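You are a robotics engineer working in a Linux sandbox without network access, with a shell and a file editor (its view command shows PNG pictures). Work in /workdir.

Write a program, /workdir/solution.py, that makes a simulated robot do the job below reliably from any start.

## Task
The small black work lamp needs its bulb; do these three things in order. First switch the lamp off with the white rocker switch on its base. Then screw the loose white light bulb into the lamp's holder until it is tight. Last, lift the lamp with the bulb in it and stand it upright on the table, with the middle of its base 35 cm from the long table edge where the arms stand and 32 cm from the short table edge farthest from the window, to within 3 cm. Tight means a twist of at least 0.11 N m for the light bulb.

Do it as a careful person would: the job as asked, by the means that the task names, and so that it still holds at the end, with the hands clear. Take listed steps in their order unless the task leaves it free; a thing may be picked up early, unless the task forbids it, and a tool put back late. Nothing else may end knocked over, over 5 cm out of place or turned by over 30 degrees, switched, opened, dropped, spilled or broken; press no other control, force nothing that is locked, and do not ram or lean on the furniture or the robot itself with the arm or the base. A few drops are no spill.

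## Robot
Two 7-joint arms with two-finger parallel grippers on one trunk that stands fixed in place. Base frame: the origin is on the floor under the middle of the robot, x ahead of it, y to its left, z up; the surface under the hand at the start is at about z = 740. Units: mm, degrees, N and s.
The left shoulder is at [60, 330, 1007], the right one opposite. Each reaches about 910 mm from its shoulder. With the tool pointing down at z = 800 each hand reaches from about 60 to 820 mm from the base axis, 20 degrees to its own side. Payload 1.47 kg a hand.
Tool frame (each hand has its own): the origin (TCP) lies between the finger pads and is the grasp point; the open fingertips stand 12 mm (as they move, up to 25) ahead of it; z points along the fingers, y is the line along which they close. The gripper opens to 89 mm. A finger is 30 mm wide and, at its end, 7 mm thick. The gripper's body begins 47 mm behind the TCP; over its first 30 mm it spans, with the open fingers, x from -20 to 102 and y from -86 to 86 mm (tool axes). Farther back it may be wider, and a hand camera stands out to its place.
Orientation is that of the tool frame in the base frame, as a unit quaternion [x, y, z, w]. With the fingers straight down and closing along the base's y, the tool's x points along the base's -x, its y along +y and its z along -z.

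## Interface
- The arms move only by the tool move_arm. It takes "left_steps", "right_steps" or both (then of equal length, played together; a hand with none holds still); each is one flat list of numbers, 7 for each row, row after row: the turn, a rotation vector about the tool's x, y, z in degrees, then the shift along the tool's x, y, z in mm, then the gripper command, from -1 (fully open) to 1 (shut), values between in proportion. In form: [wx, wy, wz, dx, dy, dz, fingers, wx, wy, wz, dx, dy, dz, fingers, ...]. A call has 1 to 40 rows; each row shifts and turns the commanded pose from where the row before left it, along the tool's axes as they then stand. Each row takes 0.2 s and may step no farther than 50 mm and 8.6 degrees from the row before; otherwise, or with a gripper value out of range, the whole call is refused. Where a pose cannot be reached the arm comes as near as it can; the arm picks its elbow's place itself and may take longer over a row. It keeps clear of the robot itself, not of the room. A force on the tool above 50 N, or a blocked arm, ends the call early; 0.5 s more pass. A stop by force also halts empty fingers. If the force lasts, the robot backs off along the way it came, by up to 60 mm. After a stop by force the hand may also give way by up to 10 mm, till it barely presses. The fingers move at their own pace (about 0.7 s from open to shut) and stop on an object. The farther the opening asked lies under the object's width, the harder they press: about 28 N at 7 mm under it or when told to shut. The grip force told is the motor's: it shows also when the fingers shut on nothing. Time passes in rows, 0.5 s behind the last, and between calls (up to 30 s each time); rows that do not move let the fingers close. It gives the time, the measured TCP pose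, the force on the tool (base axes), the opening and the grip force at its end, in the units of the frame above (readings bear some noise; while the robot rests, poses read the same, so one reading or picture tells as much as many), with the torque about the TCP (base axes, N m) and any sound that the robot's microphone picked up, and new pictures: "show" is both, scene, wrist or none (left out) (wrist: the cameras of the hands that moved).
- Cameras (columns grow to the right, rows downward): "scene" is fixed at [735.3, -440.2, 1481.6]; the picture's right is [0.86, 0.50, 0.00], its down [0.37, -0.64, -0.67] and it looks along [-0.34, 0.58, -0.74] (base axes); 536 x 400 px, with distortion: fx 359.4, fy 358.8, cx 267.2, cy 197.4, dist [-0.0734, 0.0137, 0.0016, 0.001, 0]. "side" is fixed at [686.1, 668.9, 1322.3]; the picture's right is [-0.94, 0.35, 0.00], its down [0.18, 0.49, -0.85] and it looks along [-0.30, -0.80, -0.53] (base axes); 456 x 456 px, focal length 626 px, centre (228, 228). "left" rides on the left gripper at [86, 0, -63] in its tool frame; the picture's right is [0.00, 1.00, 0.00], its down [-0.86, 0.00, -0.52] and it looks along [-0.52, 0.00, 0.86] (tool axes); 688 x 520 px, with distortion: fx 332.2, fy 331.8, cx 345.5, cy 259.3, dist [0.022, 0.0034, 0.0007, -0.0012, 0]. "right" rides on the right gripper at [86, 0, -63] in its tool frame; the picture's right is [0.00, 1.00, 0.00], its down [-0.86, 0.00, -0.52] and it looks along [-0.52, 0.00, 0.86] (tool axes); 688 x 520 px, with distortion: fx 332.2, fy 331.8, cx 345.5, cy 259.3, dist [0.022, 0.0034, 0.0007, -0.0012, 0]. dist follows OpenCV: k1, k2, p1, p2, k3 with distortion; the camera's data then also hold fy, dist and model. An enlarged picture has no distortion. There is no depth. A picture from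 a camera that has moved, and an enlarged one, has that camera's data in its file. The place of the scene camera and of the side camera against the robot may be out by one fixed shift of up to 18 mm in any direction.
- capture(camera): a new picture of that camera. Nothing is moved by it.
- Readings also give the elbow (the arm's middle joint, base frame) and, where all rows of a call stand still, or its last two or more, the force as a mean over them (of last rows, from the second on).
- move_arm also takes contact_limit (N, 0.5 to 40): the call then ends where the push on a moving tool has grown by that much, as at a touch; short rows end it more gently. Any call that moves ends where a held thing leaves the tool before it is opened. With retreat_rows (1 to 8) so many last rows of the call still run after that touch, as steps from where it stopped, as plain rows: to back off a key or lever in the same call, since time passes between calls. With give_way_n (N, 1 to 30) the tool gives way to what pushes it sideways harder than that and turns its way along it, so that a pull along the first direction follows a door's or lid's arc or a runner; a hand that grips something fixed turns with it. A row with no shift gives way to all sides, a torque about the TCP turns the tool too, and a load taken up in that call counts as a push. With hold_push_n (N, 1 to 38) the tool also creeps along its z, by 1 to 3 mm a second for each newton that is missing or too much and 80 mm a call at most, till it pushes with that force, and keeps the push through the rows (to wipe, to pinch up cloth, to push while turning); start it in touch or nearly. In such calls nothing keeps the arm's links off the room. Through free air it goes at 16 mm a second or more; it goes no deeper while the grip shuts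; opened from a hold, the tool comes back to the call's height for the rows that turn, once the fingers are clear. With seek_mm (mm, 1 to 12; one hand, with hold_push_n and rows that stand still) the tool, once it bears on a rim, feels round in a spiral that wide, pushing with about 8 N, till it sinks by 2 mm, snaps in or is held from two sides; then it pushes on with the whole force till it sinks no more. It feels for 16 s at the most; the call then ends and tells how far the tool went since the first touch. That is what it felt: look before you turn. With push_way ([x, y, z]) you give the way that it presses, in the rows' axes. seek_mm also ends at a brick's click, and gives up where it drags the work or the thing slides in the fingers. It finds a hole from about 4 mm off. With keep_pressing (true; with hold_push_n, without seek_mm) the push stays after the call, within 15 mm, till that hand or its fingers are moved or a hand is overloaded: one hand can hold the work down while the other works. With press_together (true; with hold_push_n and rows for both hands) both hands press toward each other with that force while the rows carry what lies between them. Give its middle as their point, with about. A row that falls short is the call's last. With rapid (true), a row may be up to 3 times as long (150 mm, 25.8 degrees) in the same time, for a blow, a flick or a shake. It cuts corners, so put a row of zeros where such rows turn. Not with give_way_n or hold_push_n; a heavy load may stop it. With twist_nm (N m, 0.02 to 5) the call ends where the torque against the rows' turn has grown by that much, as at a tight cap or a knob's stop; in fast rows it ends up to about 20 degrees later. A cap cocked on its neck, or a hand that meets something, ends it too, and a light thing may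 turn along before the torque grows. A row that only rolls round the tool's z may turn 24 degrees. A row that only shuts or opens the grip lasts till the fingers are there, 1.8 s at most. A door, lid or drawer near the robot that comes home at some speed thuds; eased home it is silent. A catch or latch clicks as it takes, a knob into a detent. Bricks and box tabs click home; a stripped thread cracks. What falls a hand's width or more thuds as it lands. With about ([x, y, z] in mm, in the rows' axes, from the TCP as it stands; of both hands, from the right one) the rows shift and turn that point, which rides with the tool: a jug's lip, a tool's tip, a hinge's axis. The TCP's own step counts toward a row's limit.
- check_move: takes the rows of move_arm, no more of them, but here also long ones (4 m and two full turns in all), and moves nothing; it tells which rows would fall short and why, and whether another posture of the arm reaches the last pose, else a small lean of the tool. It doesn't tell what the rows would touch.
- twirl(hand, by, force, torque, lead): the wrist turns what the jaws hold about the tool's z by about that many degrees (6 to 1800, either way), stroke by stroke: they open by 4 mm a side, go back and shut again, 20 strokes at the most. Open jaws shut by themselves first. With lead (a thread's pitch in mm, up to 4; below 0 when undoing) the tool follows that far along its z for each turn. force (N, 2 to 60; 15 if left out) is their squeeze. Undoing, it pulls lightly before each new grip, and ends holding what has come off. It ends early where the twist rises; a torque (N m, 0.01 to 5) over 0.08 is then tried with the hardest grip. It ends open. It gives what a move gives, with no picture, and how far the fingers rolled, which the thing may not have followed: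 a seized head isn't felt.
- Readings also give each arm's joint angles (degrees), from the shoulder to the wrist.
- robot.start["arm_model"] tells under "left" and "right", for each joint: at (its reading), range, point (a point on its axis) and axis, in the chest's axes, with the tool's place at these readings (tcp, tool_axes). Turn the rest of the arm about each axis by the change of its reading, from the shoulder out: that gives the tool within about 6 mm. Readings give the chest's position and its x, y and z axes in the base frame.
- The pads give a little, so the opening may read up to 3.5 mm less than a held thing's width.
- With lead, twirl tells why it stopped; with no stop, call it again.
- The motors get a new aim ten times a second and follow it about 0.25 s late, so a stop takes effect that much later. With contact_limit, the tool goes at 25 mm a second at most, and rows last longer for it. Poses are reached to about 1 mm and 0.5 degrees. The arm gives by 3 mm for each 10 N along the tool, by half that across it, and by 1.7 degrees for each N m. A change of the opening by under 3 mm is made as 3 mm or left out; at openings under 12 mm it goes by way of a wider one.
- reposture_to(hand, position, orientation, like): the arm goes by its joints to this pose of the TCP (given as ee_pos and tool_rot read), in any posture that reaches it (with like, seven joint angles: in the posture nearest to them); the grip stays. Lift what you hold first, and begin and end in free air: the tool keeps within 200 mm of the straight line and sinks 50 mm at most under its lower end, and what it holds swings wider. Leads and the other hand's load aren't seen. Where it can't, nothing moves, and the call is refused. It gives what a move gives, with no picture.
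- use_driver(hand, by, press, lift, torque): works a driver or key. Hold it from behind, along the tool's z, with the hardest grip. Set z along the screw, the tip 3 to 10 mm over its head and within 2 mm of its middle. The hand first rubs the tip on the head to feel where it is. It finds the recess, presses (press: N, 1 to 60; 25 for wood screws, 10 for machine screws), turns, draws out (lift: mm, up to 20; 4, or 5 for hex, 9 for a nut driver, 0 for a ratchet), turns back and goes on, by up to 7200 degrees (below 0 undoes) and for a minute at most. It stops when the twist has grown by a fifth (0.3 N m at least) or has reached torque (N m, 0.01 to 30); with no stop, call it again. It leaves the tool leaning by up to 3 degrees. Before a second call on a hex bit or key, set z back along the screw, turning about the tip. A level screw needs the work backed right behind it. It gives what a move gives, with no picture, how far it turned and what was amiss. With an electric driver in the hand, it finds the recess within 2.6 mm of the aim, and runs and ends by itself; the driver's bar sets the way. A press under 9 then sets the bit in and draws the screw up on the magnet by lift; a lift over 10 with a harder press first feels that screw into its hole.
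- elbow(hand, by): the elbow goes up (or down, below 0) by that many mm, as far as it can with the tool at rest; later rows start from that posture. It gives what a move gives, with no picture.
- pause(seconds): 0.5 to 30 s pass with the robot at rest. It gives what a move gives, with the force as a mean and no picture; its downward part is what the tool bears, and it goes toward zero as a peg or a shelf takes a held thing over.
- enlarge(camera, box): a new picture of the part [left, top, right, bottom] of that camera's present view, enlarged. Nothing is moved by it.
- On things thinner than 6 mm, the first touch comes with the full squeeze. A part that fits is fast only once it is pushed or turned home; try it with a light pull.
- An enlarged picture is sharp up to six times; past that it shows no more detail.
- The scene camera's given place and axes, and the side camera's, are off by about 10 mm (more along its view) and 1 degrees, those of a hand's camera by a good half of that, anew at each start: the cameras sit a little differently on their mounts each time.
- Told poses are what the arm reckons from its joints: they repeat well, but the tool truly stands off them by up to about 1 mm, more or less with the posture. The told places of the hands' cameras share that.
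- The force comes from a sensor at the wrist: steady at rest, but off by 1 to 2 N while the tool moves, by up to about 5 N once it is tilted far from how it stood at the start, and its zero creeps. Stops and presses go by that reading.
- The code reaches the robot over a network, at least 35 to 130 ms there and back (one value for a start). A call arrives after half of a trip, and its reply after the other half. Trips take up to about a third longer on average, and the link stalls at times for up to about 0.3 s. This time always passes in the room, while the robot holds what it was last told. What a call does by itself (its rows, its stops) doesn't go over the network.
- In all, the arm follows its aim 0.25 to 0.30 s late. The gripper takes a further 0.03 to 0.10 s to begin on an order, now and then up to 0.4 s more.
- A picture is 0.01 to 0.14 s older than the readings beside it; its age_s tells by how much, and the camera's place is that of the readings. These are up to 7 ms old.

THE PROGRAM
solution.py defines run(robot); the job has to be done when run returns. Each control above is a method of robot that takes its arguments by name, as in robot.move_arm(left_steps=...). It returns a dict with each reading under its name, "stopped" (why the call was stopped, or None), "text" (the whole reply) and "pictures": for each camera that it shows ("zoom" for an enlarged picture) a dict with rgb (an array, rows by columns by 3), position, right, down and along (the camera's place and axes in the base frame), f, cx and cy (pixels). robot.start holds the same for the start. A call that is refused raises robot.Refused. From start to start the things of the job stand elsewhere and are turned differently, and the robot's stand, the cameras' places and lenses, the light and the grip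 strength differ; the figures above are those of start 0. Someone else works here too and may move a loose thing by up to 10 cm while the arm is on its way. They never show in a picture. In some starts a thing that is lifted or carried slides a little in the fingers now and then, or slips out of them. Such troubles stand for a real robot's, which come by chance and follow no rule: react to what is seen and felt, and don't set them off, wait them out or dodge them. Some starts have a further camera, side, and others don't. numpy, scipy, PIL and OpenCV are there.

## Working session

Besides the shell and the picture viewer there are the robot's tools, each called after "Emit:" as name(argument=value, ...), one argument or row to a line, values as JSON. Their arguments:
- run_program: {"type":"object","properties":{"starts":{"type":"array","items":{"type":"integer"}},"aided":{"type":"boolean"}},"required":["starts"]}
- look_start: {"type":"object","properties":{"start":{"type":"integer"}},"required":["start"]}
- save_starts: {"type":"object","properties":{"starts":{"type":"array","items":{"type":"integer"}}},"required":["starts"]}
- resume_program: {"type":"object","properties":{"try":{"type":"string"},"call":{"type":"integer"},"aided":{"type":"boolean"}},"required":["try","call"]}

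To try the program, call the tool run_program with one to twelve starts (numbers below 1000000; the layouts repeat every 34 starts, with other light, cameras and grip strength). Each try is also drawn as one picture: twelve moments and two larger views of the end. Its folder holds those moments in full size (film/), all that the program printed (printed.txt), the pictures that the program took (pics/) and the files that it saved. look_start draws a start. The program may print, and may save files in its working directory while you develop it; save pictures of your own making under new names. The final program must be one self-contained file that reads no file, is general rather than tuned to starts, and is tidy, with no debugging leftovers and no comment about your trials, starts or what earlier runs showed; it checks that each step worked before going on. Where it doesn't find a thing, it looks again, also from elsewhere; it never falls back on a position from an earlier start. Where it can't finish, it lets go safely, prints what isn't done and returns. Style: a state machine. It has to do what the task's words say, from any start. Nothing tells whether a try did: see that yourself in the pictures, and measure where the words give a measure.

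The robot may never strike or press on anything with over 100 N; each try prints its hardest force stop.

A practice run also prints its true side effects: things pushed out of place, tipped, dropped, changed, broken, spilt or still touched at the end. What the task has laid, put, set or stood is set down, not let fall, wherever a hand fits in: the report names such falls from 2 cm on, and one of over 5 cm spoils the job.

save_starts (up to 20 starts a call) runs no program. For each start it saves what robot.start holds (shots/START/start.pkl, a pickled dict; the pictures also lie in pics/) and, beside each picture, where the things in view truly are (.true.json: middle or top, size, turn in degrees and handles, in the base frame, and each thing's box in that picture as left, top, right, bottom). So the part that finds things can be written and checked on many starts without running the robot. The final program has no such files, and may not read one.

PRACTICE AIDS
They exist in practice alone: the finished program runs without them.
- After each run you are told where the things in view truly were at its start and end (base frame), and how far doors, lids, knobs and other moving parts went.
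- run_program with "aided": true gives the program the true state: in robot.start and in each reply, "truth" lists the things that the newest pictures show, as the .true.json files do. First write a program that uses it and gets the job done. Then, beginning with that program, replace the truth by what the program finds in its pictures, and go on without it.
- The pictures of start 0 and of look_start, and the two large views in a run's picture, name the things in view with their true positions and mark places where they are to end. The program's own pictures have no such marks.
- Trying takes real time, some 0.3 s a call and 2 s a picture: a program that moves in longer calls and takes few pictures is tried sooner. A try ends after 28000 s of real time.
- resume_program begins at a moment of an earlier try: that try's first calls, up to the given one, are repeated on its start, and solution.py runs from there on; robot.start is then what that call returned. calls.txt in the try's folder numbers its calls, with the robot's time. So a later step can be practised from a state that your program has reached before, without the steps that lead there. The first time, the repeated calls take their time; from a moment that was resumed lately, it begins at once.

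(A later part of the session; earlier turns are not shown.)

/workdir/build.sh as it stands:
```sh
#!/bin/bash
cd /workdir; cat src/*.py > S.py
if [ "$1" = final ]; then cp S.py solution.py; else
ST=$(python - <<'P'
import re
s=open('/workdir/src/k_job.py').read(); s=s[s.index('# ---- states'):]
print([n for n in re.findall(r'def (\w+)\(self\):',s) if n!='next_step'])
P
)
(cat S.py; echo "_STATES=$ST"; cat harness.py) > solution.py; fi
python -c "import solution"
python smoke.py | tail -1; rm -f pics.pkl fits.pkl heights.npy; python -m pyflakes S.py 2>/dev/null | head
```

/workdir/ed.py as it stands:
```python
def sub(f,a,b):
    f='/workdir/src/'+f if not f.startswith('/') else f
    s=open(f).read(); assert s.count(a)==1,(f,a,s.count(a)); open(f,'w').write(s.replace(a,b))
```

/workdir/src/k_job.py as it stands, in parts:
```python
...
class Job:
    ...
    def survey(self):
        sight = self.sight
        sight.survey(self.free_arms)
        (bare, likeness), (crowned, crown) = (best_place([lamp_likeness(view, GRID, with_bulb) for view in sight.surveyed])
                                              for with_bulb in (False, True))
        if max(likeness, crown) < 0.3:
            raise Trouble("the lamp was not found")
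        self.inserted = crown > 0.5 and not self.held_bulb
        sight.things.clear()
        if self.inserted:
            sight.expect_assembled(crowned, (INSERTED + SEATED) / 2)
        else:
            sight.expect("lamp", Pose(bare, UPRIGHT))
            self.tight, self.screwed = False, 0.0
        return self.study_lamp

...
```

```bash
cd /workdir && cat src/e_rocker.py src/f_room.py src/g_arm.py
```

```text
ROCKER_PIVOT = np.array([24.7, 2.1, 17.4])
ROCKER_HALF = np.array([9.65, 6.6])
ROCKER_TOP = 4.4
ROCKER_ON, ROCKER_OFF = 1.5, -18.5


def on_rocker(xy, tilt):
    """Points of the rocker's face, whose outer end is raised by `tilt` degrees, in the frame of the lamp's base."""
    return ROCKER_PIVOT + np.c_[xy, np.full(len(xy), ROCKER_TOP)] @ turn([0.0, -np.radians(tilt), 0.0]).T


def in_picture(fit, points, yaws):
    """Pixels of points on the lamp's base, turned by each of `yaws`, and whether the holder leaves them in sight."""
    turned = np.array([points @ about_z(yaw).T for yaw in yaws])
    return fit.view.project(fit.pose.place(turned)), ~LAMP.hides(turned, fit.pose.local(fit.view.eye))


ROCKER_PATCH = on_rocker(np.array([(a, b) for a in (-7, -2.5, 2.5, 7) for b in (-4.5, 0, 4.5)]), 0)


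def rocker_yaw(fits):
    """The lamp's turn at which a white patch lies where its rocker is, and how much of that patch was seen."""
    yaws = np.arange(0.0, 360.0, 3.0)
    score = np.zeros(len(yaws))
    for fit in fits:
        uv, seen = in_picture(fit, ROCKER_PATCH, yaws)
        white = ramp(fit.view.blueness, 0.1, 0.2) * ramp(fit.view.light, -0.3, -0.1)
        score += np.mean(seen * (2 * fit.view.pixels(white, uv) - 1), axis=1)
    score = ndimage.gaussian_filter1d(score, 1.5, mode="wrap")
    return yaws[score.argmax()], score.max()


def rocker_match(fit, yaws, tilts):
    """How well the outline of the rocker's face fits one picture, for each tilt and each turn of the lamp."""
    view = fit.view
    uv, seen = in_picture(fit, ROCKER_PATCH, [np.mean(yaws)])
    if seen.mean() < 0.3:
        return np.zeros((len(tilts), len(yaws)))
    light, blueness = (np.median(view.pixels(image, uv[seen])) for image in (view.light, view.blueness))
    face = ramp(view.light - light, -0.2, -0.06) * ramp(view.blueness - blueness, -0.16, -0.06)
    corners = np.array([(1, 1), (-1, 1), (-1, -1), (1, -1), (1, 1)]) * ROCKER_HALF
    rim = np.concatenate([np.linspace(a, b, 12)[1:-1] for a, b in zip(corners, corners[1:])])
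    outward = np.repeat([(0, 1), (-1, 0), (0, -1), (1, 0)], 10, axis=0)
    slack = np.array(list(itertools.product((-0.6, 0, 0.6), repeat=2)))[:, None, None] * fit.scale
    table = []
    for tilt in tilts:
        score = 0.0
        for margin in (0.4, 1.0):
            inner, _ = in_picture(fit, on_rocker(rim - margin * outward, tilt), yaws)
            outer, seen = in_picture(fit, on_rocker(rim + margin * outward, tilt), yaws)
            score = score + np.mean(seen * (view.pixels(face, inner + slack) - view.pixels(face, outer + slack)), -1) / 2
        table.append(score.max(0))
    return np.array(table)


def read_rocker(fits):
    """The lamp's turn, and by how much "off" fits better than "on"; None if too little of the rocker was seen."""
    yaw, amount = rocker_yaw(fits)
    if amount < 0.6:
        return None
    yaws = yaw + np.arange(-12, 12.1, 1.0)
    on, off = sum(rocker_match(fit, yaws, (ROCKER_ON, ROCKER_OFF)) for fit in fits)
    return yaws[np.maximum(on, off).argmax()], off.max() - on.max()


CORD_EXIT = -68.0


def unwinding_turn(views, foot, yaw, toward):
    """The turn of the lamp that makes its cord leave toward azimuth `toward` without being wound round the base."""
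    def likelihood(degrees):
        out = heading(yaw + CORD_EXIT + np.linspace(0, degrees, 24))
        spots = np.arange(43.0, 110.0, 1.5)[:, None, None] * out + 3 * UP
        found, seen = 0.0, 0.0
        for view in views:
            free = ~LAMP.hides(spots - 2 * out, view.eye - foot)
            cord = view.sample(view.dark, foot + spots) * view.sample(view.ground.astype(np.float32), foot + spots + 10 * out)
            found, seen = found + free[0] * (cord * free).max(0), seen + free[0]
        return np.sum(found / np.maximum(seen, 1)) / max(np.count_nonzero(seen), 1) - abs(degrees) / 500

    short = wrap(toward - yaw - CORD_EXIT)
    return max((short, short - 360 * np.sign(short)), key=likelihood)


def table_edge(views, outward, stretch, span):
    """Points on the table's straight edge that faces about azimuth `outward`, where wood steps down to a darker floor."""
    distances = np.arange(*span, 2.0)
    best = 0.35, None
    for normal in heading(outward + np.arange(-8, 8.1, 0.5)):
        points = distances[:, None, None] * normal + np.linspace(*stretch, 40)[:, None] * np.cross(UP, normal) + TABLE_Z * UP
        votes = 0
        for view in views:
            inner, outer = (view.sample(view.light, points + d * normal, np.nan) for d in (-3, 3))
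            step = ndimage.gaussian_filter1d(np.nan_to_num(inner - outer), 1.0, axis=0)
            wood = (np.abs(view.sample(view.blueness, points - 4 * normal)) < 0.19) & (inner > -0.3)
            votes = votes + (wood & (step > 0.08) & (step == ndimage.maximum_filter1d(step, 7, axis=0)))
        score = np.minimum(ndimage.convolve1d(1.0 * votes, [0.3, 0.7, 1.0, 0.7, 0.3], axis=0), 1).mean(1)
        if score.max() > best[0]:
            first = np.argmax(score > 0.6 * score.max())
            band = slice(max(first - 3, 0), first + 8)
            best = score.max(), np.repeat(points[band].reshape(-1, 3), votes[band].ravel(), axis=0)
    if best[1] is None:
        raise Trouble("an edge of the table was not found")
    return best[1]


def measure_table(views):
    """The lamp's goal, and the azimuth that the short edge away from the window faces."""
    long_edge = table_edge(views, 180, (-150, 200), (-420, -100))
    short_edge = table_edge(views, 90, (-560, -320), (100, 520))

    def residuals(x):
        goal = on_table(x)
        return soften(np.r_[(long_edge - goal) @ heading(x[2] + 90) - FROM_LONG_EDGE,
                            (short_edge - goal) @ heading(x[2]) - FROM_SHORT_EDGE] / 2)

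    x = least_squares(residuals, [long_edge[:, 0].mean() + FROM_LONG_EDGE, short_edge[:, 1].mean() - FROM_SHORT_EDGE, 90.0]).x
    return on_table(x), x[2]


class Room:
    """Distances to the bulky things on the table; space counts as taken until a picture shows it empty."""

    CELL = 6.0
    LOW = np.array([120.0, -620.0, TABLE_Z])

    def __init__(self, shoulders):
        self.levels = self.LOW + self.CELL * np.moveaxis(np.mgrid[:140, :207, :40:2], 0, -1)
        self.ceiling = np.where(np.min([self.span(s) for s in shoulders], axis=0) < 560, TABLE_Z + 140, 2000.0)
        self.views, self.field = deque(maxlen=24), None

    def span(self, point):
        return np.linalg.norm(self.levels[:, :, 0, :2] - point[:2], axis=-1)

    def add(self, view):
        self.views.append(view)
        self.field = None

    def leave_out(self, centre, radius):
        """Takes a thing that is modelled by itself out of the map."""
        self.ceiling[self.span(centre) < radius] = TABLE_Z
        self.field = None

    def heights(self):
        free = np.zeros(self.levels.shape[:3], bool)
        for view in self.views:
            ground = cv2.erode(cv2.medianBlur(view.ground.astype(np.uint8), 5), np.ones((3, 3), np.uint8))
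            free |= view.sample(ground.astype(np.float32), self.levels) > 0.9
        airy = ndimage.minimum_filter1d(free, 3, axis=2, origin=-1)
        z = self.levels[..., 2]
        tops = airy & ~np.pad(airy, ((0, 0), (0, 0), (1, 0)))[:, :, :-1] & (z < TABLE_Z + 140)
        heights = np.maximum(np.where(airy, z, np.inf).min(2), np.where(tops, z, 0).max(2))
        return ndimage.grey_opening(np.minimum(heights, self.ceiling), size=(5, 5))

    def distance(self, points):
        if self.field is None:
            above = TABLE_Z + self.CELL * np.arange(1, 81) > self.heights()[..., None]
            self.field = self.CELL * ndimage.distance_transform_edt(above).astype(np.float32)
        cells = np.moveaxis((points - self.LOW) / self.CELL, -1, 0)
        return ndimage.map_coordinates(self.field, cells, order=1, mode="nearest")


# ---------------------------------------------------------------- the arms

OPEN, AJAR, SHUT = 89.0, 72.0, 0.0
CAMERA_PLACE = np.array([86.0, 0.0, -63.0])
CAMERA_AXES = unit(np.array([[0.0, 1.0, 0.0], [-0.855, 0.0, -0.518], [-0.518, 0.0, 0.855]]))
CAMERA_DIP = 58.8


class Gripper:
    """The gripper at one opening, with its camera and the wrist, as boxes and as points all over them."""

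    def __init__(self, width):
        self.reach = tip = np.interp(width, [35, 54, 71, 89], [24.5, 22.0, 18.5, 12.0])
        pad = width / 2
        finger = [(-15, 15, pad, pad + 6.5, tip - 40, tip, 10), (-8, 8, pad + 6, pad + 13, tip - 50, tip - 8, 10),
                  (-14, 14, pad + 6, pad + 27, -46, -20, 14)]
        body = [(-14, 14, 30, 50 + 0.41 * width, -68, -33, 14), (-25, 25, 0, 50, -80, -46, 13),
                (-35, 35, 0, 50, -150, -80, 25), (-55, -32, 0, 15, -118, -78, 20), (70, 108, 0, 15, -100, -62, 13),
                (37, 80, 0, 13, -125, -90, 22), (-35, 35, 0, 35, -290, -150, 35)]
        half = np.concatenate([list(itertools.product(*(np.linspace(a, b, int(np.ceil((b - a) / box[6])) + 1)
                                                        for a, b in zip(box[0:6:2], box[1:6:2])))) for box in finger + body])
        self.points = np.unique(np.r_[half, half * [1, -1, 1]], axis=0)
        self.lows, self.highs = np.array(finger)[:, 0:6:2] - 1, np.array(finger)[:, 1:6:2] + 1

    def hides(self, points, eye):
        ray = points[:, None] + np.linspace(0, 1, 100)[:, None] * (eye - points)[:, None]
        ray[..., 1] = np.abs(ray[..., 1])
        return np.all((ray[..., None, :] > self.lows) & (ray[..., None, :] < self.highs), axis=-1).any((1, 2))


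class Arm:
    """One arm: its readings, its motions, and a model of its joints that tells where a motion will take them."""

    def __init__(self, robot, readings, side):
        self.robot, self.readings, self.side = robot, readings, side
        self.opening, self.heard = OPEN, ""
        self.load = np.zeros((0, 3))
        self.mount = np.zeros(6)
        model = readings["arm_model"][side]
        chest = Pose(np.array(readings["chest position"]), np.array(readings["chest axes"]).T)
        self.rest, self.limits = np.radians(model["at"]), np.radians(model["range"]).T
        self.pivots, self.hinges = chest.place(np.array(model["point"])), unit(np.array(model["axis"]) @ chest.axes.T)
        self.rest_pose = Pose(chest.place(np.array(model["tcp"])), self.pose.axes)
        self.shoulder = self.pivots[0]

    def read(self, name):
        return np.array(self.readings[f"{self.side}_{name}"], float)

    @property
    def pose(self):
        return Pose(self.read("ee_pos"), Rotation.from_quat(self.read("tool_rot")).as_matrix())

    @property
    def joints(self):
        return np.radians(self.read("joint angles"))

    @property
    def hand(self):
        return Thing(Gripper(self.read("width")), self.pose)

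    def forward(self, joints):
        """The tool's pose, and a point and the axis of each joint."""
        rotation, shift = np.eye(3), np.zeros(3)
        pivots, hinges = np.empty((7, 3)), np.empty((7, 3))
        for k in range(7):
            pivots[k], hinges[k] = rotation @ self.pivots[k] + shift, rotation @ self.hinges[k]
            rotation = rotation @ turn(self.hinges[k] * (joints[k] - self.rest[k]))
            shift = pivots[k] - rotation @ self.pivots[k]
        return Pose(rotation @ self.rest_pose.origin + shift, rotation @ self.rest_pose.axes), pivots, hinges

    def forearm(self, joints):
        """Points inside the forearm and the wrist's housing, which is wide along the sixth joint's axis."""
        _, pivots, hinges = self.forward(joints)
        back = hinges[4] * np.sign(hinges[4] @ (pivots[3] - pivots[4]))
        return np.array([pivots[4] + along * back + aside * hinges[5] for along in range(0, 300, 60) for aside in (-45, 45)])

    def solve(self, joints, goal, swivel=None):
        """The least change of `joints` that reaches the nearby pose `goal`; `swivel` draws the third joint that way."""
        for _ in range(2 if swivel is None else 4):
            pose, pivots, hinges = self.forward(joints)
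            jacobian = np.vstack([np.cross(hinges, pose.origin - pivots).T / 300, hinges.T])
            error = np.r_[(goal.origin - pose.origin) / 300, turn_vector(goal.axes @ pose.axes.T)]
            drift = np.zeros(7)
            if swivel is not None:
                drift[2] = np.clip(np.radians(swivel) - joints[2], -0.15, 0.15)
            step = np.linalg.solve(jacobian @ jacobian.T + 1e-4 * np.eye(6), error - jacobian @ drift)
            joints = joints + drift + jacobian.T @ step
        return joints

    def follow(self, joints, poses):
        """The postures that the arm goes through along `poses`, or None where it can't do so with ease."""
        postures = []
        for pose in poses:
            before, joints = joints, self.solve(joints, pose)
            room = np.minimum(joints - self.limits[0], self.limits[1] - joints)
            room_before = np.minimum(before - self.limits[0], self.limits[1] - before)
            cramped = (room < np.radians(4)) & (room < room_before)
            if cramped.any() or np.abs(joints - before).max() > np.radians(22) or joints[3] < np.radians(40):
                return None
            postures.append(joints)
        return postures

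    def postures(self, goal):
        """Elbow-up postures that reach `goal`."""
        for swivel in (0, -30, 30):
            joints = self.rest
            for pose in path([self.rest_pose, goal], 40, 12) + [goal]:
                joints = self.solve(joints, pose, swivel)
            joints = self.solve(joints, goal)
            joints[::2] = np.radians(wrap(np.degrees(joints[::2])))
            if max(self.forward(joints)[0].gap(goal)) < 1:
                yield joints

    def call(self, control, **arguments):
        try:
            reply = getattr(self.robot, control)(**arguments)
        except self.robot.Refused as refusal:
            raise Trouble(f"{control} was refused ({refusal})") from refusal
        self.readings.update({name: value for name, value in reply.items() if name.startswith(("left_", "right_"))})
        self.heard = str(reply.get("heard"))
        return reply

    def rows(self, poses, step=40.0, angle=8.0):
        poses = [self.pose] + path([self.pose, *poses], step, angle)
        fingers = 1 - 2 * self.opening / OPEN
        return [[*np.degrees(turn_vector(a.axes.T @ b.axes)), *a.local(b.origin), fingers] for a, b in zip(poses, poses[1:])]

    def move(self, poses, step=40.0, angle=8.0, **stops):
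        """Goes through `poses` in straight lines; gives the reason if the motion was stopped."""
        rows = self.rows(poses, step, angle)
        for k in range(0, len(rows), 40):
            steps = {f"{self.side}_steps": np.ravel(rows[k:k + 40]).tolist()}
            stopped = self.call("move_arm", **steps, **stops)["stopped"]
            if stopped:
                return stopped
        return None

    def go(self, poses, step=40.0, angle=8.0, **stops):
        """A motion through free air, which has to arrive."""
        stopped = self.move(poses, step, angle, **stops)
        distance, angle = self.pose.gap(poses[-1])
        if stopped or distance > 12 or angle > 5:
            raise Trouble(f"the {self.side} hand did not get there ({stopped or 'out of reach'})")

    def creep(self, poses):
        """A slow motion close to things, which ends at a touch."""
        self.go(poses, 5, 5, contact_limit=12)

    def settle(self, goal):
        for _ in range(2):
            distance, angle = self.pose.gap(goal)
            if distance > 1.0 or angle > 0.8:
                self.go([goal], 10, 4)

    def grip(self, opening):
        self.opening = opening
        self.move([self.pose])
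        return float(self.read("width"))

    def reposture(self, pose, joints):
        self.call("reposture_to", hand=self.side, position=pose.origin.tolist(), like=np.degrees(joints).tolist(),
                  orientation=Rotation.from_matrix(pose.axes).as_quat().tolist())
        if self.pose.gap(pose)[0] > 12:
            raise Trouble(f"the {self.side} arm did not change its posture")

    def go_home(self):
        """Takes an easy posture with the fingers down, in front of the shoulder."""
        home = Pose(on_table(self.shoulder + 340 * heading(10 * np.sign(self.shoulder[1])), 330), leaning(180, 0))
        self.reposture(home, next(self.postures(home), self.rest))

    def force_at_rest(self):
        self.call("pause", seconds=0.5)
        return self.read("force")

    def view(self, points=None):
        """A picture of the hand's camera: all of it, or enlarged round `points`."""
        if points is None:
            return View(self.call("capture", camera=self.side)["pictures"][self.side], self.mount, self.hand)
        picture = self.readings["pictures"][self.side]
        local = (self.pose.local(points) - CAMERA_PLACE) @ CAMERA_AXES.T - self.mount[:3]
        uv = picture["f"] * local[:, :2] / np.maximum(local[:, 2:], 1.0) + [picture["cx"], picture["cy"]]
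        size = np.array(picture["rgb"].shape[1::-1])
        extent = size * min(1.0, np.max((np.ptp(uv, axis=0) + 50) / size))
        corner = np.clip((uv.min(0) + uv.max(0) - extent) / 2, 0, size - extent)
        box = np.r_[corner, corner + extent].astype(int).tolist()
        return View(self.call("enlarge", camera=self.side, box=box)["pictures"]["zoom"], self.mount, self.hand)
```

```bash
cd /workdir && cat src/h_plan.py src/i_sight.py src/j_options.py; cat harness.py
```

```text
# ---------------------------------------------------------------- planning

Option = namedtuple("Option", "arm poses detail", defaults=[None])


class Planner:
    """Picks among ways of doing a step and brings a hand there, clear of the room and of the things in `things`."""

    def __init__(self, arms):
        self.arms = arms
        self.room = Room([arm.shoulder for arm in arms])
        self.things = {}
        self.working = set(arms)

    def gaps(self, poses, points):
        """For each pose, how near these points of the tool come to the room, to the things and to the table."""
        found = []
        for k in range(0, len(poses), 100):
            placed = np.array([pose.place(points) for pose in poses[k:k + 100]])
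            near = [thing.distance(placed).min(1) for thing in self.things.values()] + [np.full(len(placed), 150.0)]
            found.append([self.room.distance(placed).min(1), np.min(near, axis=0), placed[..., 2].min(1) - TABLE_Z])
        return np.hstack(found)

    def clear(self, poses, points, margins):
        return all(gap.min() >= margin for gap, margin in zip(self.gaps(poses, points), margins))

    def fits(self, option, points, margins):
        """Whether there is space for an option; beyond its second pose the things count no more, as they are moved."""
        return (self.clear(path(option.poses[:1] + option.poses[:2], 20, 15), points, margins)
                and self.clear(path(option.poses[:1] + option.poses, 20, 15), points, (margins[0], 0, margins[2])))

    def arm_clear(self, arm, postures):
        core = np.array([arm.forearm(joints) for joints in postures[::-2]])
        return np.min([self.room.distance(core), core[..., 2] - TABLE_Z, *(t.distance(core) for t in self.things.values())]) > 60

    def passage(self, arm, joints, poses, points):
        """The postures along a way through free air, or None if it is not clear or not in reach."""
        steps = path(poses, 20, 8)
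        ends = self.gaps([poses[0], poses[-1]], points)
        margins = [min(wanted, gap.min() - 2) for wanted, gap in zip((25, 20, 20), ends)]
        postures = self.clear(steps, points, margins) and arm.follow(joints, steps)
        return postures if postures and self.arm_clear(arm, postures) else None

    @staticmethod
    def raised(pose):
        return pose.shifted(max(TABLE_Z + 250 - pose.origin[2], 0) * UP)

    @staticmethod
    def drawn_in(arm, pose):
        out = (pose.origin - arm.shoulder) * [1, 1, 0]
        return Pose(on_table(arm.shoulder + 420 * unit(out), 310), pose.axes)

    def ways_out(self, arm, pose):
        """Ways from `pose` to the free air in front of the shoulder."""
        back, inward = pose.shifted(-70 * pose.axes[:, 2]), self.drawn_in(arm, pose)
        aside = [pose.shifted(along * pose.axes[:, 0] + 20 * UP) for along in (70, -70)]
        return [[self.raised(pose), inward], [back, self.raised(back), inward], [inward], [pose.shifted(60 * UP), inward],
                *([first, inward] for first in (back, *aside))]

    def way_out(self, arm, joints, pose, points):
        """The first of the ways out that is clear and in reach, and the posture at its end."""
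        for way in self.ways_out(arm, pose):
            postures = self.passage(arm, joints, [pose, *way], points)
            if postures:
                return way, postures[-1]
        return None, None

    def can_work(self, option, joints):
        """Whether the arm can go through the option's poses from this posture, and get away afterward."""
        arm, last = option.arm, option.poses[-1]
        postures = arm.follow(joints, path(option.poses[:1] + option.poses, 20, 8))
        return bool(postures) and self.arm_clear(arm, postures) and any(
            arm.follow(postures[-1], path([last, *way], 20, 8)) for way in self.ways_out(arm, last)[:2])

    def direct_way(self, option, points):
        arm, goal = option.arm, option.poses[0]
        start = arm.pose
        for way in ([goal], [self.raised(start), self.raised(goal), goal]):
            postures = self.passage(arm, arm.joints, [start, *way], points)
            if postures and self.can_work(option, postures[-1]) and self.way_out(arm, postures[-1], goal, points)[0]:
                return way
        return None

    def fresh_way(self, option, points):
        """A posture in free air and the way on from it, planned backward from the work."""
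        arm, goal = option.arm, option.poses[0]
        for joints in arm.postures(goal):
            if self.can_work(option, joints):
                way, posture = self.way_out(arm, joints, goal, points)
                if way:
                    return posture, way[::-1] + [goal]
        return None, None

    def withdraw(self, arm, points, step=40.0):
        """Takes a hand to the free air; where no way there is surely clear, it creeps along the roomiest one."""
        def promise(way):
            steps = path([arm.pose, *way], 20, 8)
            return bool(arm.follow(arm.joints, steps)), np.minimum(self.gaps(steps, points).min(0), 15).mean()

        clear, _ = self.way_out(arm, arm.joints, arm.pose, points)
        if clear:
            arm.go(clear, step)
        else:
            arm.creep(max(self.ways_out(arm, arm.pose), key=promise))

    def park(self, arm):
        if arm in self.working:
            points = np.r_[arm.hand.shape.points, arm.load]
            self.withdraw(arm, points)
            swing = np.sign(arm.shoulder[1]) * 15 - azimuth(arm.pose.origin - arm.shoulder)
            way = [arm.pose.turned(share * swing, arm.shoulder) for share in np.linspace(0, 1, 5)]
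            if self.passage(arm, arm.joints, way, points):
                arm.go(way)
            else:
                arm.go_home()
            self.working.remove(arm)

    def travel(self, arm, way, points, step):
        """Goes along `way`, and creeps at its end where that is low enough to meet a thing that was moved."""
        top = max((thing.hull[:, 2].max() for thing in self.things.values()), default=TABLE_Z)
        steps = path([arm.pose, *way], step, 8)
        low = len(list(itertools.takewhile(lambda pose: pose.place(points)[:, 2].min() < top + 10, steps[::-1])))
        if low < len(steps):
            arm.go(steps[:len(steps) - low], 1.1 * step, 8.5)
        if low:
            arm.creep(steps[-low:])

    def approach(self, options, opening, margins=(10, 4, 6), alone=True, step=40.0):
        """Brings a hand to the first pose of the first option that it can carry out, and gives that option."""
        gripper = Gripper(opening).points
        clear = (option for option in options if self.fits(option, gripper, margins))
        first = list(itertools.islice(clear, 8))
        direct = ((o, None, self.direct_way(o, np.r_[gripper, o.arm.load])) for o in first)
        fresh = ((o, *self.fresh_way(o, np.r_[gripper, o.arm.load])) for o in itertools.chain(first, clear))
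        for option, joints, way in itertools.chain(direct, fresh):
            if way:
                arm, points = option.arm, np.r_[gripper, option.arm.load]
                for other in self.arms:
                    if alone and other is not arm:
                        self.park(other)
                self.working.add(arm)
                if joints is not None:
                    self.withdraw(arm, points, step)
                    entry = way.pop(0)
                    try:
                        arm.reposture(entry, joints)
                    except Trouble:
                        arm.go_home()
                        arm.reposture(entry, joints)
                if not len(arm.load):
                    arm.opening = opening
                self.travel(arm, way, points, step)
                return option
        raise Trouble("no clear way was found")


# ---------------------------------------------------------------- seeing

UPRIGHT = np.eye(3)
LYING_TILT = 78.3
STATIONS = [((300, 170, -15), (450, 160, 8), (430, 170, 25)), ((290, 200, -5), (400, 240, 14), (480, 150, 22))]


def looking(arm, target, side, dip, distance, roll):
    """The option of looking down at `target` from azimuth `side`, the camera rolled about its line of sight."""
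    sight = -heading(side) * np.cos(np.radians(dip)) - UP * np.sin(np.radians(dip))
    axes = turn(np.radians(roll) * sight) @ leaning(side, CAMERA_DIP - dip)
    return Option(arm, [Pose(target - distance * sight - axes @ CAMERA_PLACE, axes)])


def lying_poses(view, globe):
    """Likely poses of a bulb that lies on its side, from the way that its white neck points."""
    sides = np.arange(0.0, 360.0, 3.0)
    axes = np.array([about_z(side) @ turn([0.0, np.radians(LYING_TILT), 0.0]) for side in sides])
    neck = view.sample(view.pale, globe - np.arange(30.0, 52.0, 3.0)[:, None, None] * axes[:, :, 2]).mean(0)
    best = ndimage.gaussian_filter1d(neck, 5, mode="wrap").argmax()
    return [Pose(globe, axes[k % len(sides)]) for k in range(best - 8, best + 9, 2)]


class Sight:
    """What the cameras have found out about the lamp, the bulb and the room."""

    def __init__(self, arms, planner):
        self.arms, self.planner, self.things = arms, planner, planner.things
        self.views, self.surveyed, self.sighted = planner.room.views, [], []
        self.looks, self.surveys = Counter(), 0
        self.yaw = 0.0
        for arm in arms:
            planner.room.add(View(arm.readings["pictures"][arm.side], arm.mount, arm.hand))

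    @property
    def lamp(self):
        return self.things["lamp"]

    @property
    def bulb(self):
        return self.things["bulb"]

    def latest(self, count):
        return list(self.views)[-count:]

    def expect(self, name, pose):
        self.things[name] = Thing(LAMP if name == "lamp" else BULB, pose)
        self.planner.room.leave_out(pose.origin, 50 if name == "lamp" else 40)

    def expect_assembled(self, foot, height):
        self.expect("lamp", Pose(foot, UPRIGHT))
        self.expect("bulb", Pose(foot + height * UP, UPRIGHT))

    def survey(self, arms):
        """Looks over the table from six stations, from other ones every second time."""
        self.surveys += 1
        for (x, y, lean), sign in itertools.product(STATIONS[1 - self.surveys % 2], (1, -1)):
            arm = max(arms, key=lambda arm: sign * arm.shoulder[1])
            station = Pose(on_table((x, sign * y), 335), leaning(180, lean))
            self.planner.approach([Option(arm, [station])], OPEN, alone=len(arms) == 1)
            self.planner.room.add(arm.view())
        self.surveyed = self.latest(6)

    def look(self, arms, target, sides):
        """Brings one of the hands' cameras to look at `target` from one of the azimuths `sides`; gives that arm."""
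        options = [looking(arm, target, side, dip, distance, roll) for distance in (240, 300) for side in sides
                   for dip in (50, 58) for roll in (0, 30, -30) for arm in arms]
        arm = self.planner.approach(options, OPEN, margins=(20, 25, 25)).arm
        self.planner.room.add(arm.view())
        return arm

    def look_at_lamp(self, arms, sides):
        return self.look(arms, self.lamp.pose.place(33 * UP), sides)

    def look_at_switch(self, arms):
        sides = sorted(range(90, 271, 15), key=lambda side: abs(abs(wrap(side - self.yaw)) - 70) + abs(side - 220) / 4)
        return self.look_at_lamp(arms, sides[:5])

    def measure_lamp(self, arm):
        """Measures the standing lamp from where the hand is, which also improves the cameras' calibration."""
        screens = [thing for thing in self.things.values() if thing is not self.lamp]
        fit = Fit(arm.view(self.lamp.hull), LAMP, [self.lamp.pose], 20, screens=screens)
        if fit.support < 0.6:
            raise Trouble("the lamp is not where it was expected")
        shift = (fit.pose.origin - self.lamp.pose.origin) * [1, 1, 0]
        if self.looks[arm] >= 2 and np.linalg.norm(shift) > 4:
            self.expect("lamp", self.lamp.pose.shifted(shift))
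        if not self.lamp.sightings:
            self.sighted.append(self.lamp)
        self.lamp.sightings.append(fit)
        self.looks[arm] += 1
        calibrate([each.mount for each in self.arms], self.sighted)
        return fit

    def read_switch(self, fits):
        """Notes how the lamp is turned, and gives how much its rocker looks switched off."""
        reading = read_rocker(fits)
        if not reading:
            raise Trouble("the switch was not seen")
        self.yaw += wrap(reading[0] - self.yaw)
        return reading[1]

    def measure_bulb(self, view, guesses, search):
        """Measures the bulb while it is out of the lamp, on the table or in the hand."""
        fit = Fit(view, BULB, guesses, search, 5.0, [self.lamp])
        if fit.support < 0.55:
            raise Trouble("the bulb is not where it was expected")
        return fit.pose

    def find_bulb(self):
        """Finds the loose bulb, standing or lying, in the last survey and measures it from near by."""
        found = [(*best_place([globe_likeness(view, GRID + height * UP) for view in self.surveyed]), height)
                 for height in (CAP_DEPTH, GLOBE_RADIUS)]
        foot, likeness, height = max(found, key=lambda place: place[1])
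        if likeness < 0.3:
            raise Trouble("the bulb was not found")
        globe = foot + height * UP
        self.expect("bulb", Pose(globe, UPRIGHT))
        arm = self.look(self.arms, globe, sorted(range(120, 271, 15), key=lambda side: abs(side - 225)))
        view = arm.view(on_table(globe) + np.r_[80 * heading(np.arange(0, 360, 45.0)), [110 * UP]])
        self.expect("bulb", self.measure_bulb(view, [self.bulb.pose] if height == CAP_DEPTH else lying_poses(view, globe), 12))

    def measure_assembled(self, arm):
        """Measures the lamp with the bulb in its holder; gives the lamp's fit and the height of the globe."""
        view = arm.view(np.r_[self.lamp.hull, self.bulb.hull])
        lamp = Fit(view, LAMP, [self.lamp.pose], 15, screens=[self.bulb])
        if lamp.support < 0.55:
            raise Trouble("the lamp is not where it was expected")
        guess = Pose(lamp.pose.place((self.bulb.pose.origin[2] - TABLE_Z) * UP), UPRIGHT)
        bulb = Fit(view, BULB, [guess], 8, 2.0, [Thing(LAMP, lamp.pose)])
        if bulb.support < 0.5:
            raise Trouble("the bulb is not in the holder")
        height = lamp.pose.local(bulb.pose.place(-45 * UP))[2] + 45
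        foot = on_table(lamp.pose.place(HOLDER_GRIP_HEIGHT * UP))
        self.expect_assembled(foot if np.linalg.norm(foot - self.lamp.pose.origin) > 2.5 else self.lamp.pose.origin, height)
        return lamp, height


# ---------------------------------------------------------------- ways of doing the steps

SIDES = 240, 210, 270, 180, 150, 120, 90
HOVER_HEIGHT = RIM_HEIGHT + CAP_DEPTH + 6
LAMP_LIFT = 43.0
Stroke = namedtuple("Stroke", "lean side span")


def press_options(planner, arms, foot, yaw):
    """Tool poses in which the lowest edge of the shut fingertips holds the rocker's outer end down, best first."""
    spot, ahead, beside = Pose(foot, about_z(yaw)).place(on_rocker([(5.3, 0), (6.3, 0), (5.3, 1)], ROCKER_OFF))
    normal = np.cross(ahead - spot, beside - spot)
    gripper = Gripper(SHUT)
    tip = np.array([(x, y, gripper.reach) for x in (-15, 15) for y in (-6.5, 6.5)])
    backs = tip * [0.55, 2, 1] - 8 * UP
    poses, costs = [], []
    for side, lean, roll in itertools.product(range(0, 360, 10), (20, 30, 40, 50), range(-180, 180, 15)):
        axes = leaning(side, lean, roll)
        heights = tip @ axes.T @ normal
        weights = np.exp(heights.min() - heights)
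        proud = (backs @ axes.T @ normal).min() - heights.min()
        if proud > -0.5:
            poses.append(Pose(spot - axes @ (weights @ tip / weights.sum()), axes))
            costs.append(lean / 60 - 0.3 * np.cos(np.radians(side - 180)) - 0.2 * min(weights.sum(), 2) - 0.3 * min(proud, 2.5))
    body = gripper.points[gripper.points[:, 2] < 5]
    room, things, _ = np.minimum(*(planner.gaps([pose.shifted(up * UP) for pose in poses], body) for up in (0, 15)))
    merit = np.minimum(room, 45) / 25 + np.minimum(things, 13) / 5 - costs
    return [Option(arm, [poses[k].shifted(45 * UP - 65 * poses[k].axes[:, 2]), poses[k]])
            for k in np.argsort(-merit) if things[k] >= 5 for arm in arms]


def holding(held, globe, side):
    """The tool pose that has the bulb, `held` in the tool frame, upright at `globe`, the camera at azimuth `side`."""
    down = -held.axes[:, 2]
    outward = unit(CAMERA_PLACE - (CAMERA_PLACE @ down) * down)
    axes = about_z(side) @ np.array([outward, np.cross(-down, outward), -down])
    return Pose(globe - axes @ held.origin, axes)


def insertion(held, foot, side):
    return [holding(held, foot + height * UP, side) for height in (HOVER_HEIGHT + 20, INSERTED)]


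def pick_options(arms, bulb, foot):
    """Holds on the globe with which the cap can be lowered into the lamp at `foot`."""
    standing = bulb.axes[2, 2] > 0.9
    if standing:
        grasps = [Pose(bulb.origin, leaning(side, lean)) for lean in (20, 30) for side in SIDES]
    else:
        sides = azimuth(bulb.axes[:, 2]) + np.array([0, 15, -15, 30, -30])
        grasps = [Pose(bulb.origin + 5 * UP, leaning(side, lean, 180)) for side in sides for lean in (45, 35, 25, 15)]
    for grasp, arm in itertools.product(grasps, arms):
        poses = [grasp.shifted(-80 * grasp.axes[:, 2]), grasp, Pose(on_table(bulb.origin, HOVER_HEIGHT + 20), grasp.axes)]
        onward = insertion(grasp.relative(bulb), foot, azimuth(grasp.axes[:, 0])) if standing else []
        yield Option(arm, poses + onward)


def swing(stroke, globe):
    return [Pose(globe, leaning(stroke.side - turned, stroke.lean)) for turned in (0, stroke.span)]


def stroke_options(planner, arms, globe):
    """Swings of a leaning hand about the lamp's axis that are clear of the room, best first."""
    sides, found = np.arange(60, 301, 10), []
    for lean in (20, 30):
        room = planner.gaps([Pose(globe, leaning(side, lean)) for side in sides], Gripper(AJAR).points)[0]
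        for (rank, arm), span, k in itertools.product(enumerate(arms), (140, 110, 80, 60), range(len(sides))):
            if k >= span // 10:
                merit = min(room[k - span // 10:k + 1].min(), 40) / 20 + span / 100 - lean / 50
                found.append((merit - abs(sides[k] - span / 2 - 220) / 300 - rank / 2, arm, Stroke(lean, sides[k], span)))
    for _, arm, stroke in sorted(found, key=lambda entry: -entry[0]):
        yield Option(arm, swing(stroke, globe), stroke)


def stepped_back(pose):
    return pose.shifted(-80 * unit(pose.axes[:, 2] * [1, 1, 0]))


def carry_options(arms, foot, goal, winding):
    """Ways to carry the lamp by its holder while turning it by `winding`, which unwinds the cord from its base.

    Where one hold can't turn it far enough, the lamp goes only as far as the cord that is still wound allows.
    """
    most = max(abs(winding) - 25, 0)
    for amount in np.linspace(most, min(most, 40), 1 + int(most // 30)):
        degrees = np.sign(winding) * amount
        shortfall = max(abs(winding - degrees) - 60, 0) / max(np.linalg.norm(goal - foot), 1)
        shift = (goal - foot) * max(1 - shortfall, 0)
        for middle, lean, arm in itertools.product((180, 190, 170, 200, 160, 215, 145, 230, 130, 250, 110), (55, 65), arms):
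            take = Pose(foot + HOLDER_GRIP_HEIGHT * UP, leaning(middle - degrees / 2, lean))
            way = [take.turned(t * degrees, foot).shifted(t * t * shift + LAMP_LIFT * UP) for t in np.linspace(0, 1, 7)]
            put = way[-1].shifted(-LAMP_LIFT * UP)
            yield Option(arm, [stepped_back(take), take, *way, put, stepped_back(put)])


# ======== development harness (not part of the final program)
import resource as _res, pickle as _pk, time as _time, traceback as _tb
_LOG=open('log.txt','w'); _PICS=[]; _FITS=[]; _T={}; _L={}; _S={}
def _f(x,n=1):
    return '['+' '.join(f'{v:.{n}f}' for v in np.ravel(x))+']'
def _log(*a): _LOG.write(" ".join(map(str,a))+"\n"); _LOG.flush()
class _Proxy:
    def __init__(s,r): s._r=r; s.start=r.start; s.Refused=r.Refused; s.n=0; s._truth(r.start)
    def _truth(s,r):
        t=r.get('truth')
        if isinstance(t,dict): t=t.get('things',t)
        for x in t or []:
            old=_L.get(x['name']); _T[x['name']]=x; _L.setdefault(x['name'],x)
            if x['name'] in('work lamp','light bulb') and (old is None or np.linalg.norm(np.subtract(old['centre'],x['centre']))>1.5 or old['tilt']!=x['tilt'] or abs(old['yaw']-x['yaw'])>3): _L[x['name']]=x; _log('  TRUTH',x['name'],x['centre'],'yaw',x['yaw'],'tilt',x['tilt'])
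            if x['name']=='lamp switch' and (old is None or old['now']!=x['now']): _L[x['name']]=x; _log('  TRUTH switch',x['now'])
            if x['name'] not in('work lamp','light bulb','lamp cord','lamp switch') and old and 'centre' in x and np.linalg.norm(np.subtract(old['centre'],x['centre']))>3 and x['name'] not in('memory stick','memory module'): _L[x['name']]=x; _log('  TRUTH other',x['name'],old['centre'],x['centre'])
    def __getattr__(s,name):
        def f(**kw):
            s.n+=1
            try: r=getattr(s._r,name)(**kw)
            except s._r.Refused as e: _log('  REFUSED',name,str(e)[:300],name[0]=='r' and (_f(kw['position']),_f(kw['like'],0))); raise
            h='left' if 'left_steps' in kw or kw.get('hand')=='left' or kw.get('camera')=='left' else 'right' if name!='pause' else _S.get('h','right')
            _S['h']=h
            if name not in('capture','enlarge'):
                n=len(kw.get(h+'_steps',[]))//7
                _log(f" c{s.n} {name[:5]} {h[0]} n{n}",*(f'{k[:5]}={v:.2f}' for k,v in kw.items() if k in('contact_limit','twist_nm')),f"t{r['clock']:.0f}",_f(r[h+'_ee_pos']),'F'+_f(r[h+'_force']),'T'+_f(r[h+'_ft_torque'],3),f"w{r[h+'_width']}",'q'+_f(r[h+'_joint angles'],0),('STOP '+r['stopped'][:110]) if r['stopped'] else '',*[f'{k}={v}' for k,v in r.items() if 'sound' in k or 'hear' in k])
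            s._truth(r)
            for c,p in r.get('pictures',{}).items():
                q={k:v for k,v in p.items() if k!='rgb'}; q['png']=cv2.imencode('.jpg',p['rgb'][...,::-1],[cv2.IMWRITE_JPEG_QUALITY,97])[1]
                _PICS.append(dict(q,cam=c,src=h,call=s.n,truth=dict(_T),state=_S.get('state'),mounts=[a.mount.copy() for a in _S['job'].arms],hand=(r.get(h+'_ee_pos'),r.get(h+'_tool_rot'),r.get(h+'_width'))))
            return r
        return f
def _hook(cls,name,after):
    g=getattr(cls,name)
    def f(self,*a,**k):
        r=g(self,*a,**k); after(self,r,*a); return r
    f.__name__=name; setattr(cls,name,f)
def _state(name):
    g=getattr(Job,name)
    def f(self):
        _S['state']=name; _log('==',name,'cpu%.0f'%_time.process_time(),'mem%d'%(_res.getrusage(0).ru_maxrss/1024)); return g(self)
    f.__name__=name; setattr(Job,name,f)
for _n in [n for n in vars(Job) if n in _STATES]: _state(_n)
def _fitlog(s,r,*a):
    _log('  fit','LAMP' if s.shape is LAMP else 'BULB',_f(s.pose.origin),'ax'+_f(np.degrees(s.pose.axes[:2,2])),'sup%.2f/%d'%(s.support,s.count),'pic',len(_PICS)-1)
    t=_T.get('work lamp' if s.shape is LAMP else 'light bulb'); _FITS.append(dict(shape='L' if s.shape is LAMP else 'B',state=_S.get('state'),rel=tuple(s.relative),pose=tuple(s.pose),truth=t,pic=len(_PICS)-1,sup=s.support,cam=s.view.camera()))
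    _PICS[-1].setdefault('fits',[]).append((s.trace(s.pose)[1],s.edges))
_hook(Fit,'__init__',_fitlog)
_hook(Arm,'go_home',lambda s,r:_log('!! home',s.side))
_hook(Planner,'way_out',lambda s,r,arm,j,pose,pts:r[0] is None and pose.gap(arm.pose)[0]<1e-6 and _log('!! no way out',arm.side))
_hook(Sight,'measure_lamp',lambda s,r,arm:_log('  obs lamp',_f(s.lamp.pose.origin),'mount',_f(arm.mount[:3])))
_hook(Job,'screw_bulb',lambda s,r:_log('  screwed %.0f'%s.screwed))
_hook(Job,'study_lamp',lambda s,r:_log('  goal',_f(s.goal),'unwind %.0f'%(s.unwound_yaw-s.sight.yaw)))
_bp=best_place
def best_place(m):
    r=_bp(m); _log('  place',_f(r[0]),'%.2f'%r[1]); return r
_hook(Planner,'approach',lambda s,r,*a:_log('  option',r.arm.side,'lean%.0f side%.0f cam%.0f'%(np.degrees(np.arccos(np.clip(-r.poses[0].axes[2,2],-1,1))),azimuth(-r.poses[0].axes[:,2])%360,azimuth(r.poses[0].axes[:,0])%360),r.detail and _f(r.detail,0),'gaps',_f(np.min(s.gaps(r.poses,Gripper(r.arm.opening).points),axis=1),0),'cpu%.0f'%_time.process_time()))
_hook(Sight,'measure_assembled',lambda s,r,*a:_log('  height %.1f'%r[1]))
_rr=read_rocker
def read_rocker(fits):
    r=_rr(fits); _log('  rocker',r and _f(r,2)); return r
_print=print
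def print(*a): _print(*a); _log('!!',*a)
def run(robot):
    job=Job(_Proxy(robot)); _S['job']=job
    try: job.run()
    except Exception: _log(_tb.format_exc()); print(_tb.format_exc()[-400:])
    finally:
        _pk.dump(_FITS,open('fits.pkl','wb')); _pk.dump(_PICS,open('pics.pkl','wb'))
        np.save('heights.npy',job.planner.room.heights())
```

```bash
cd /workdir && python - <<'P'
from ed import sub
sub('k_job.py','crown > 0.5 and','crown > 0.62 and')
P
./build.sh; cat dg.py; cat lg.py; cat pl.py
```

```text
Not done: switching the lamp off, screwing the bulb in, standing the lamp at its place.
# digest of runs: python dg.py RUN
import sys,glob,re,pickle,numpy as np
for d in sorted(sum([glob.glob(f'runs/{r}_start*') for r in sys.argv[1:]],[]),key=lambda d:(d[:8],int(d.split('start')[1]))):
    try: L=open(d+'/log.txt').read().split('\n')
    except FileNotFoundError: print(d,'no log'); continue
    s=int(d.split('start')[1]); st=None; sup={}; out=[]; lampyaw=bulbyaw=None; rel0=None; rel=None; strokes=0; scr=''; H=[]; rock=[]; fmax=0; places=[]; tilt=0; unw=[]; lp=None; walk0=None; walk=None; y0=None; dy=None; carries=0
    for l in L:
        if l.startswith('=='):
            st=l.split()[1]
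            if st=='reach_bulb' and rel0 is None and lampyaw is not None: rel0=bulbyaw-lampyaw; walk0=lp; y0=lampyaw
            if st=='inspect_lamp' and walk is None and walk0 is not None: walk=np.linalg.norm((lp-walk0)[:2]); dy=(lampyaw-y0+180)%360-180
            carries+=st=='carry_lamp'
        m=re.match(r'  fit (\w)\w+ .*sup([\d.]+)/',l)
        if m: k=st[:3]+m[1]; sup[k]=min(sup.get(k,1),float(m[2]))
        m=re.match(r'  TRUTH (work lamp|light bulb) (\[.*\]) yaw (\S+) tilt (\S+)',l)
        if m:
            if m[1]=='work lamp': lampyaw=float(m[3]); lp=np.array(eval(m[2])); tilt=max(tilt,float(m[4]))
            else: bulbyaw=float(m[3])
        if l.startswith('  screwed'): strokes+=1; scr=l.split()[1]
        if l.startswith('  height'): H.append(float(l.split()[1]))
        if l.startswith('  rocker'): rock.append(l.split()[-1].strip(']'))
        if l.startswith('  place'): places.append(l.split()[-1][1:])
        if l.startswith('  goal'): unw.append(l.split()[-1])
        if l.startswith('!!') and 'job is done' not in l or 'TRUTH other' in l or 'Traceback' in l: out.append(l[:110])
        m=re.search(r' F\[([^\]]*)\]',l)
        if m: fmax=max(fmax,np.linalg.norm([float(x) for x in m[1].split()]))
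    if rel0 is not None: rel=720-(bulbyaw-lampyaw-rel0+180)%360+180
    low=sorted(sup.items(),key=lambda kv:kv[1])[:2]
    print(f'{d[5:8]} {s}(L{s%34}) str{strokes}/{scr} rel{rel} H{H and H[-1]} walk{walk if walk is None else round(walk)}/{dy} tilt{tilt:.0f} unw',*unw,f'car{carries} rock',*rock,'like',*places[:4],'low',*[f'{k}{v}' for k,v in low],f'F{fmax:.0f}')
    for o in out: print('     ',o)
import sys,glob,re
d=sorted(glob.glob(f'runs/{sys.argv[1]}_start{sys.argv[2]}'))[0]
o=sys.argv[3] if len(sys.argv)>3 else ''
L=open(glob.glob(d+'/**/log.txt',recursive=True)[0]).read().split('\n')
if len(sys.argv)>4: L=eval('L['+sys.argv[4]+']')
for l in L:
    if 'c' not in o and l.startswith(' c') and not('STOP' in l and 's' in o): continue
    if 'q' not in o: l=re.sub(r' q\[[^\]]*\]','',l)
    if 't' not in o: l=re.sub(r' T\[\S+ \S+ ',' Tz[',l)
    print(l[:200])
# offline planning feasibility
import S,sys,time,glob; from S import *; from truth import things,start
H=np.load('runs/018_start21/heights.npy'); T0=np.array([630,-120])
class Rb:
    class Refused(Exception): pass
def setup(s,lamp=None,yaw=None,bulb=None):
    r=Rb(); r.start=start(s); t=things(s); j=Job(r); T=np.array(t['table corner']['top'],float)
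    room=j.planner.room; hh=ndimage.shift(H,(T[:2]-T0)/6,order=0,mode='nearest'); room.heights=lambda:hh
    j.goal=T+[0,40,0]
    j.planner.things['lamp']=Thing(LAMP,Pose(on_table(t['work lamp']['centre'] if lamp is None else T[:2]+lamp),UPRIGHT))
    j.planner.things['bulb']=Thing(BULB,Pose(on_table(t['light bulb']['centre'] if bulb is None else T[:2]+bulb,CAP_DEPTH),UPRIGHT))
    j.yaw=(t['work lamp']['yaw']-90 if yaw is None else yaw)
    ex=(j.yaw-68)%360; j.unwound_yaw=j.yaw+(90-ex if ex<290 else 450-ex)
    return j
def first(j,options,opening,margins=(10,4,6)):
    g=Gripper(opening).points; t=time.time(); n=0
    for k,o in enumerate(options):
        if j.planner.fits(o,g,margins):
            n+=1
            if j.planner.fresh_way(o,g)[1]: return o,f"{o.arm.side[0]} {n}/{k} room{j.planner.gaps(o.poses,g)[0].min():.0f} {time.time()-t:.0f}s"
    return None,f'NONE({n}) {time.time()-t:.0f}s'
def lean(p): return 'L%.0f/%.0f/%.0f'%(np.degrees(np.arccos(-p.axes[2,2])),azimuth(-p.axes[:,2])%360,azimuth(p.axes[:,0])%360)
def test(j,name):
    out=[name]
    o,m=first(j,press_options(j.planner,j.arms,j.foot,j.yaw),SHUT,(10,2,6)); out+=['| press',m,o and lean(o.poses[0])]
    o,m=first(j,pick_options(j.near_arms(j.sight.bulb.pose.origin),j.sight.bulb.pose,j.foot),AJAR,(15,5,3)); out+=['| pick',m,o and lean(o.poses[0])]
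    j.planner.things['bulb']=Thing(BULB,Pose(j.foot+160*UP,UPRIGHT))
    o,m=first(j,stroke_options(j.planner,j.near_arms(j.foot),j.foot+160*UP),AJAR); out+=['| str',m,o and '%d/%d/%d'%o.detail]
    j.yaw-=15
    o,m=first(j,carry_options(j.near_arms(j.foot),j.foot,j.goal,j.unwound_yaw-j.yaw),AJAR); out+=['| carry',m,o and '%s>%s w%.0f %s'%(lean(o.poses[1])[:-4],lean(o.poses[-1])[4:7],j.unwound_yaw-j.yaw,'' if np.linalg.norm(on_table(o.poses[-2].origin)-j.goal)<1 else 'SHORT%.0f'%np.linalg.norm(on_table(o.poses[-2].origin)-j.goal))]
    print(*out,flush=True)
if __name__=='__main__':
    for s in eval(sys.argv[1]): test(setup(s),f'{s:2d}')
```

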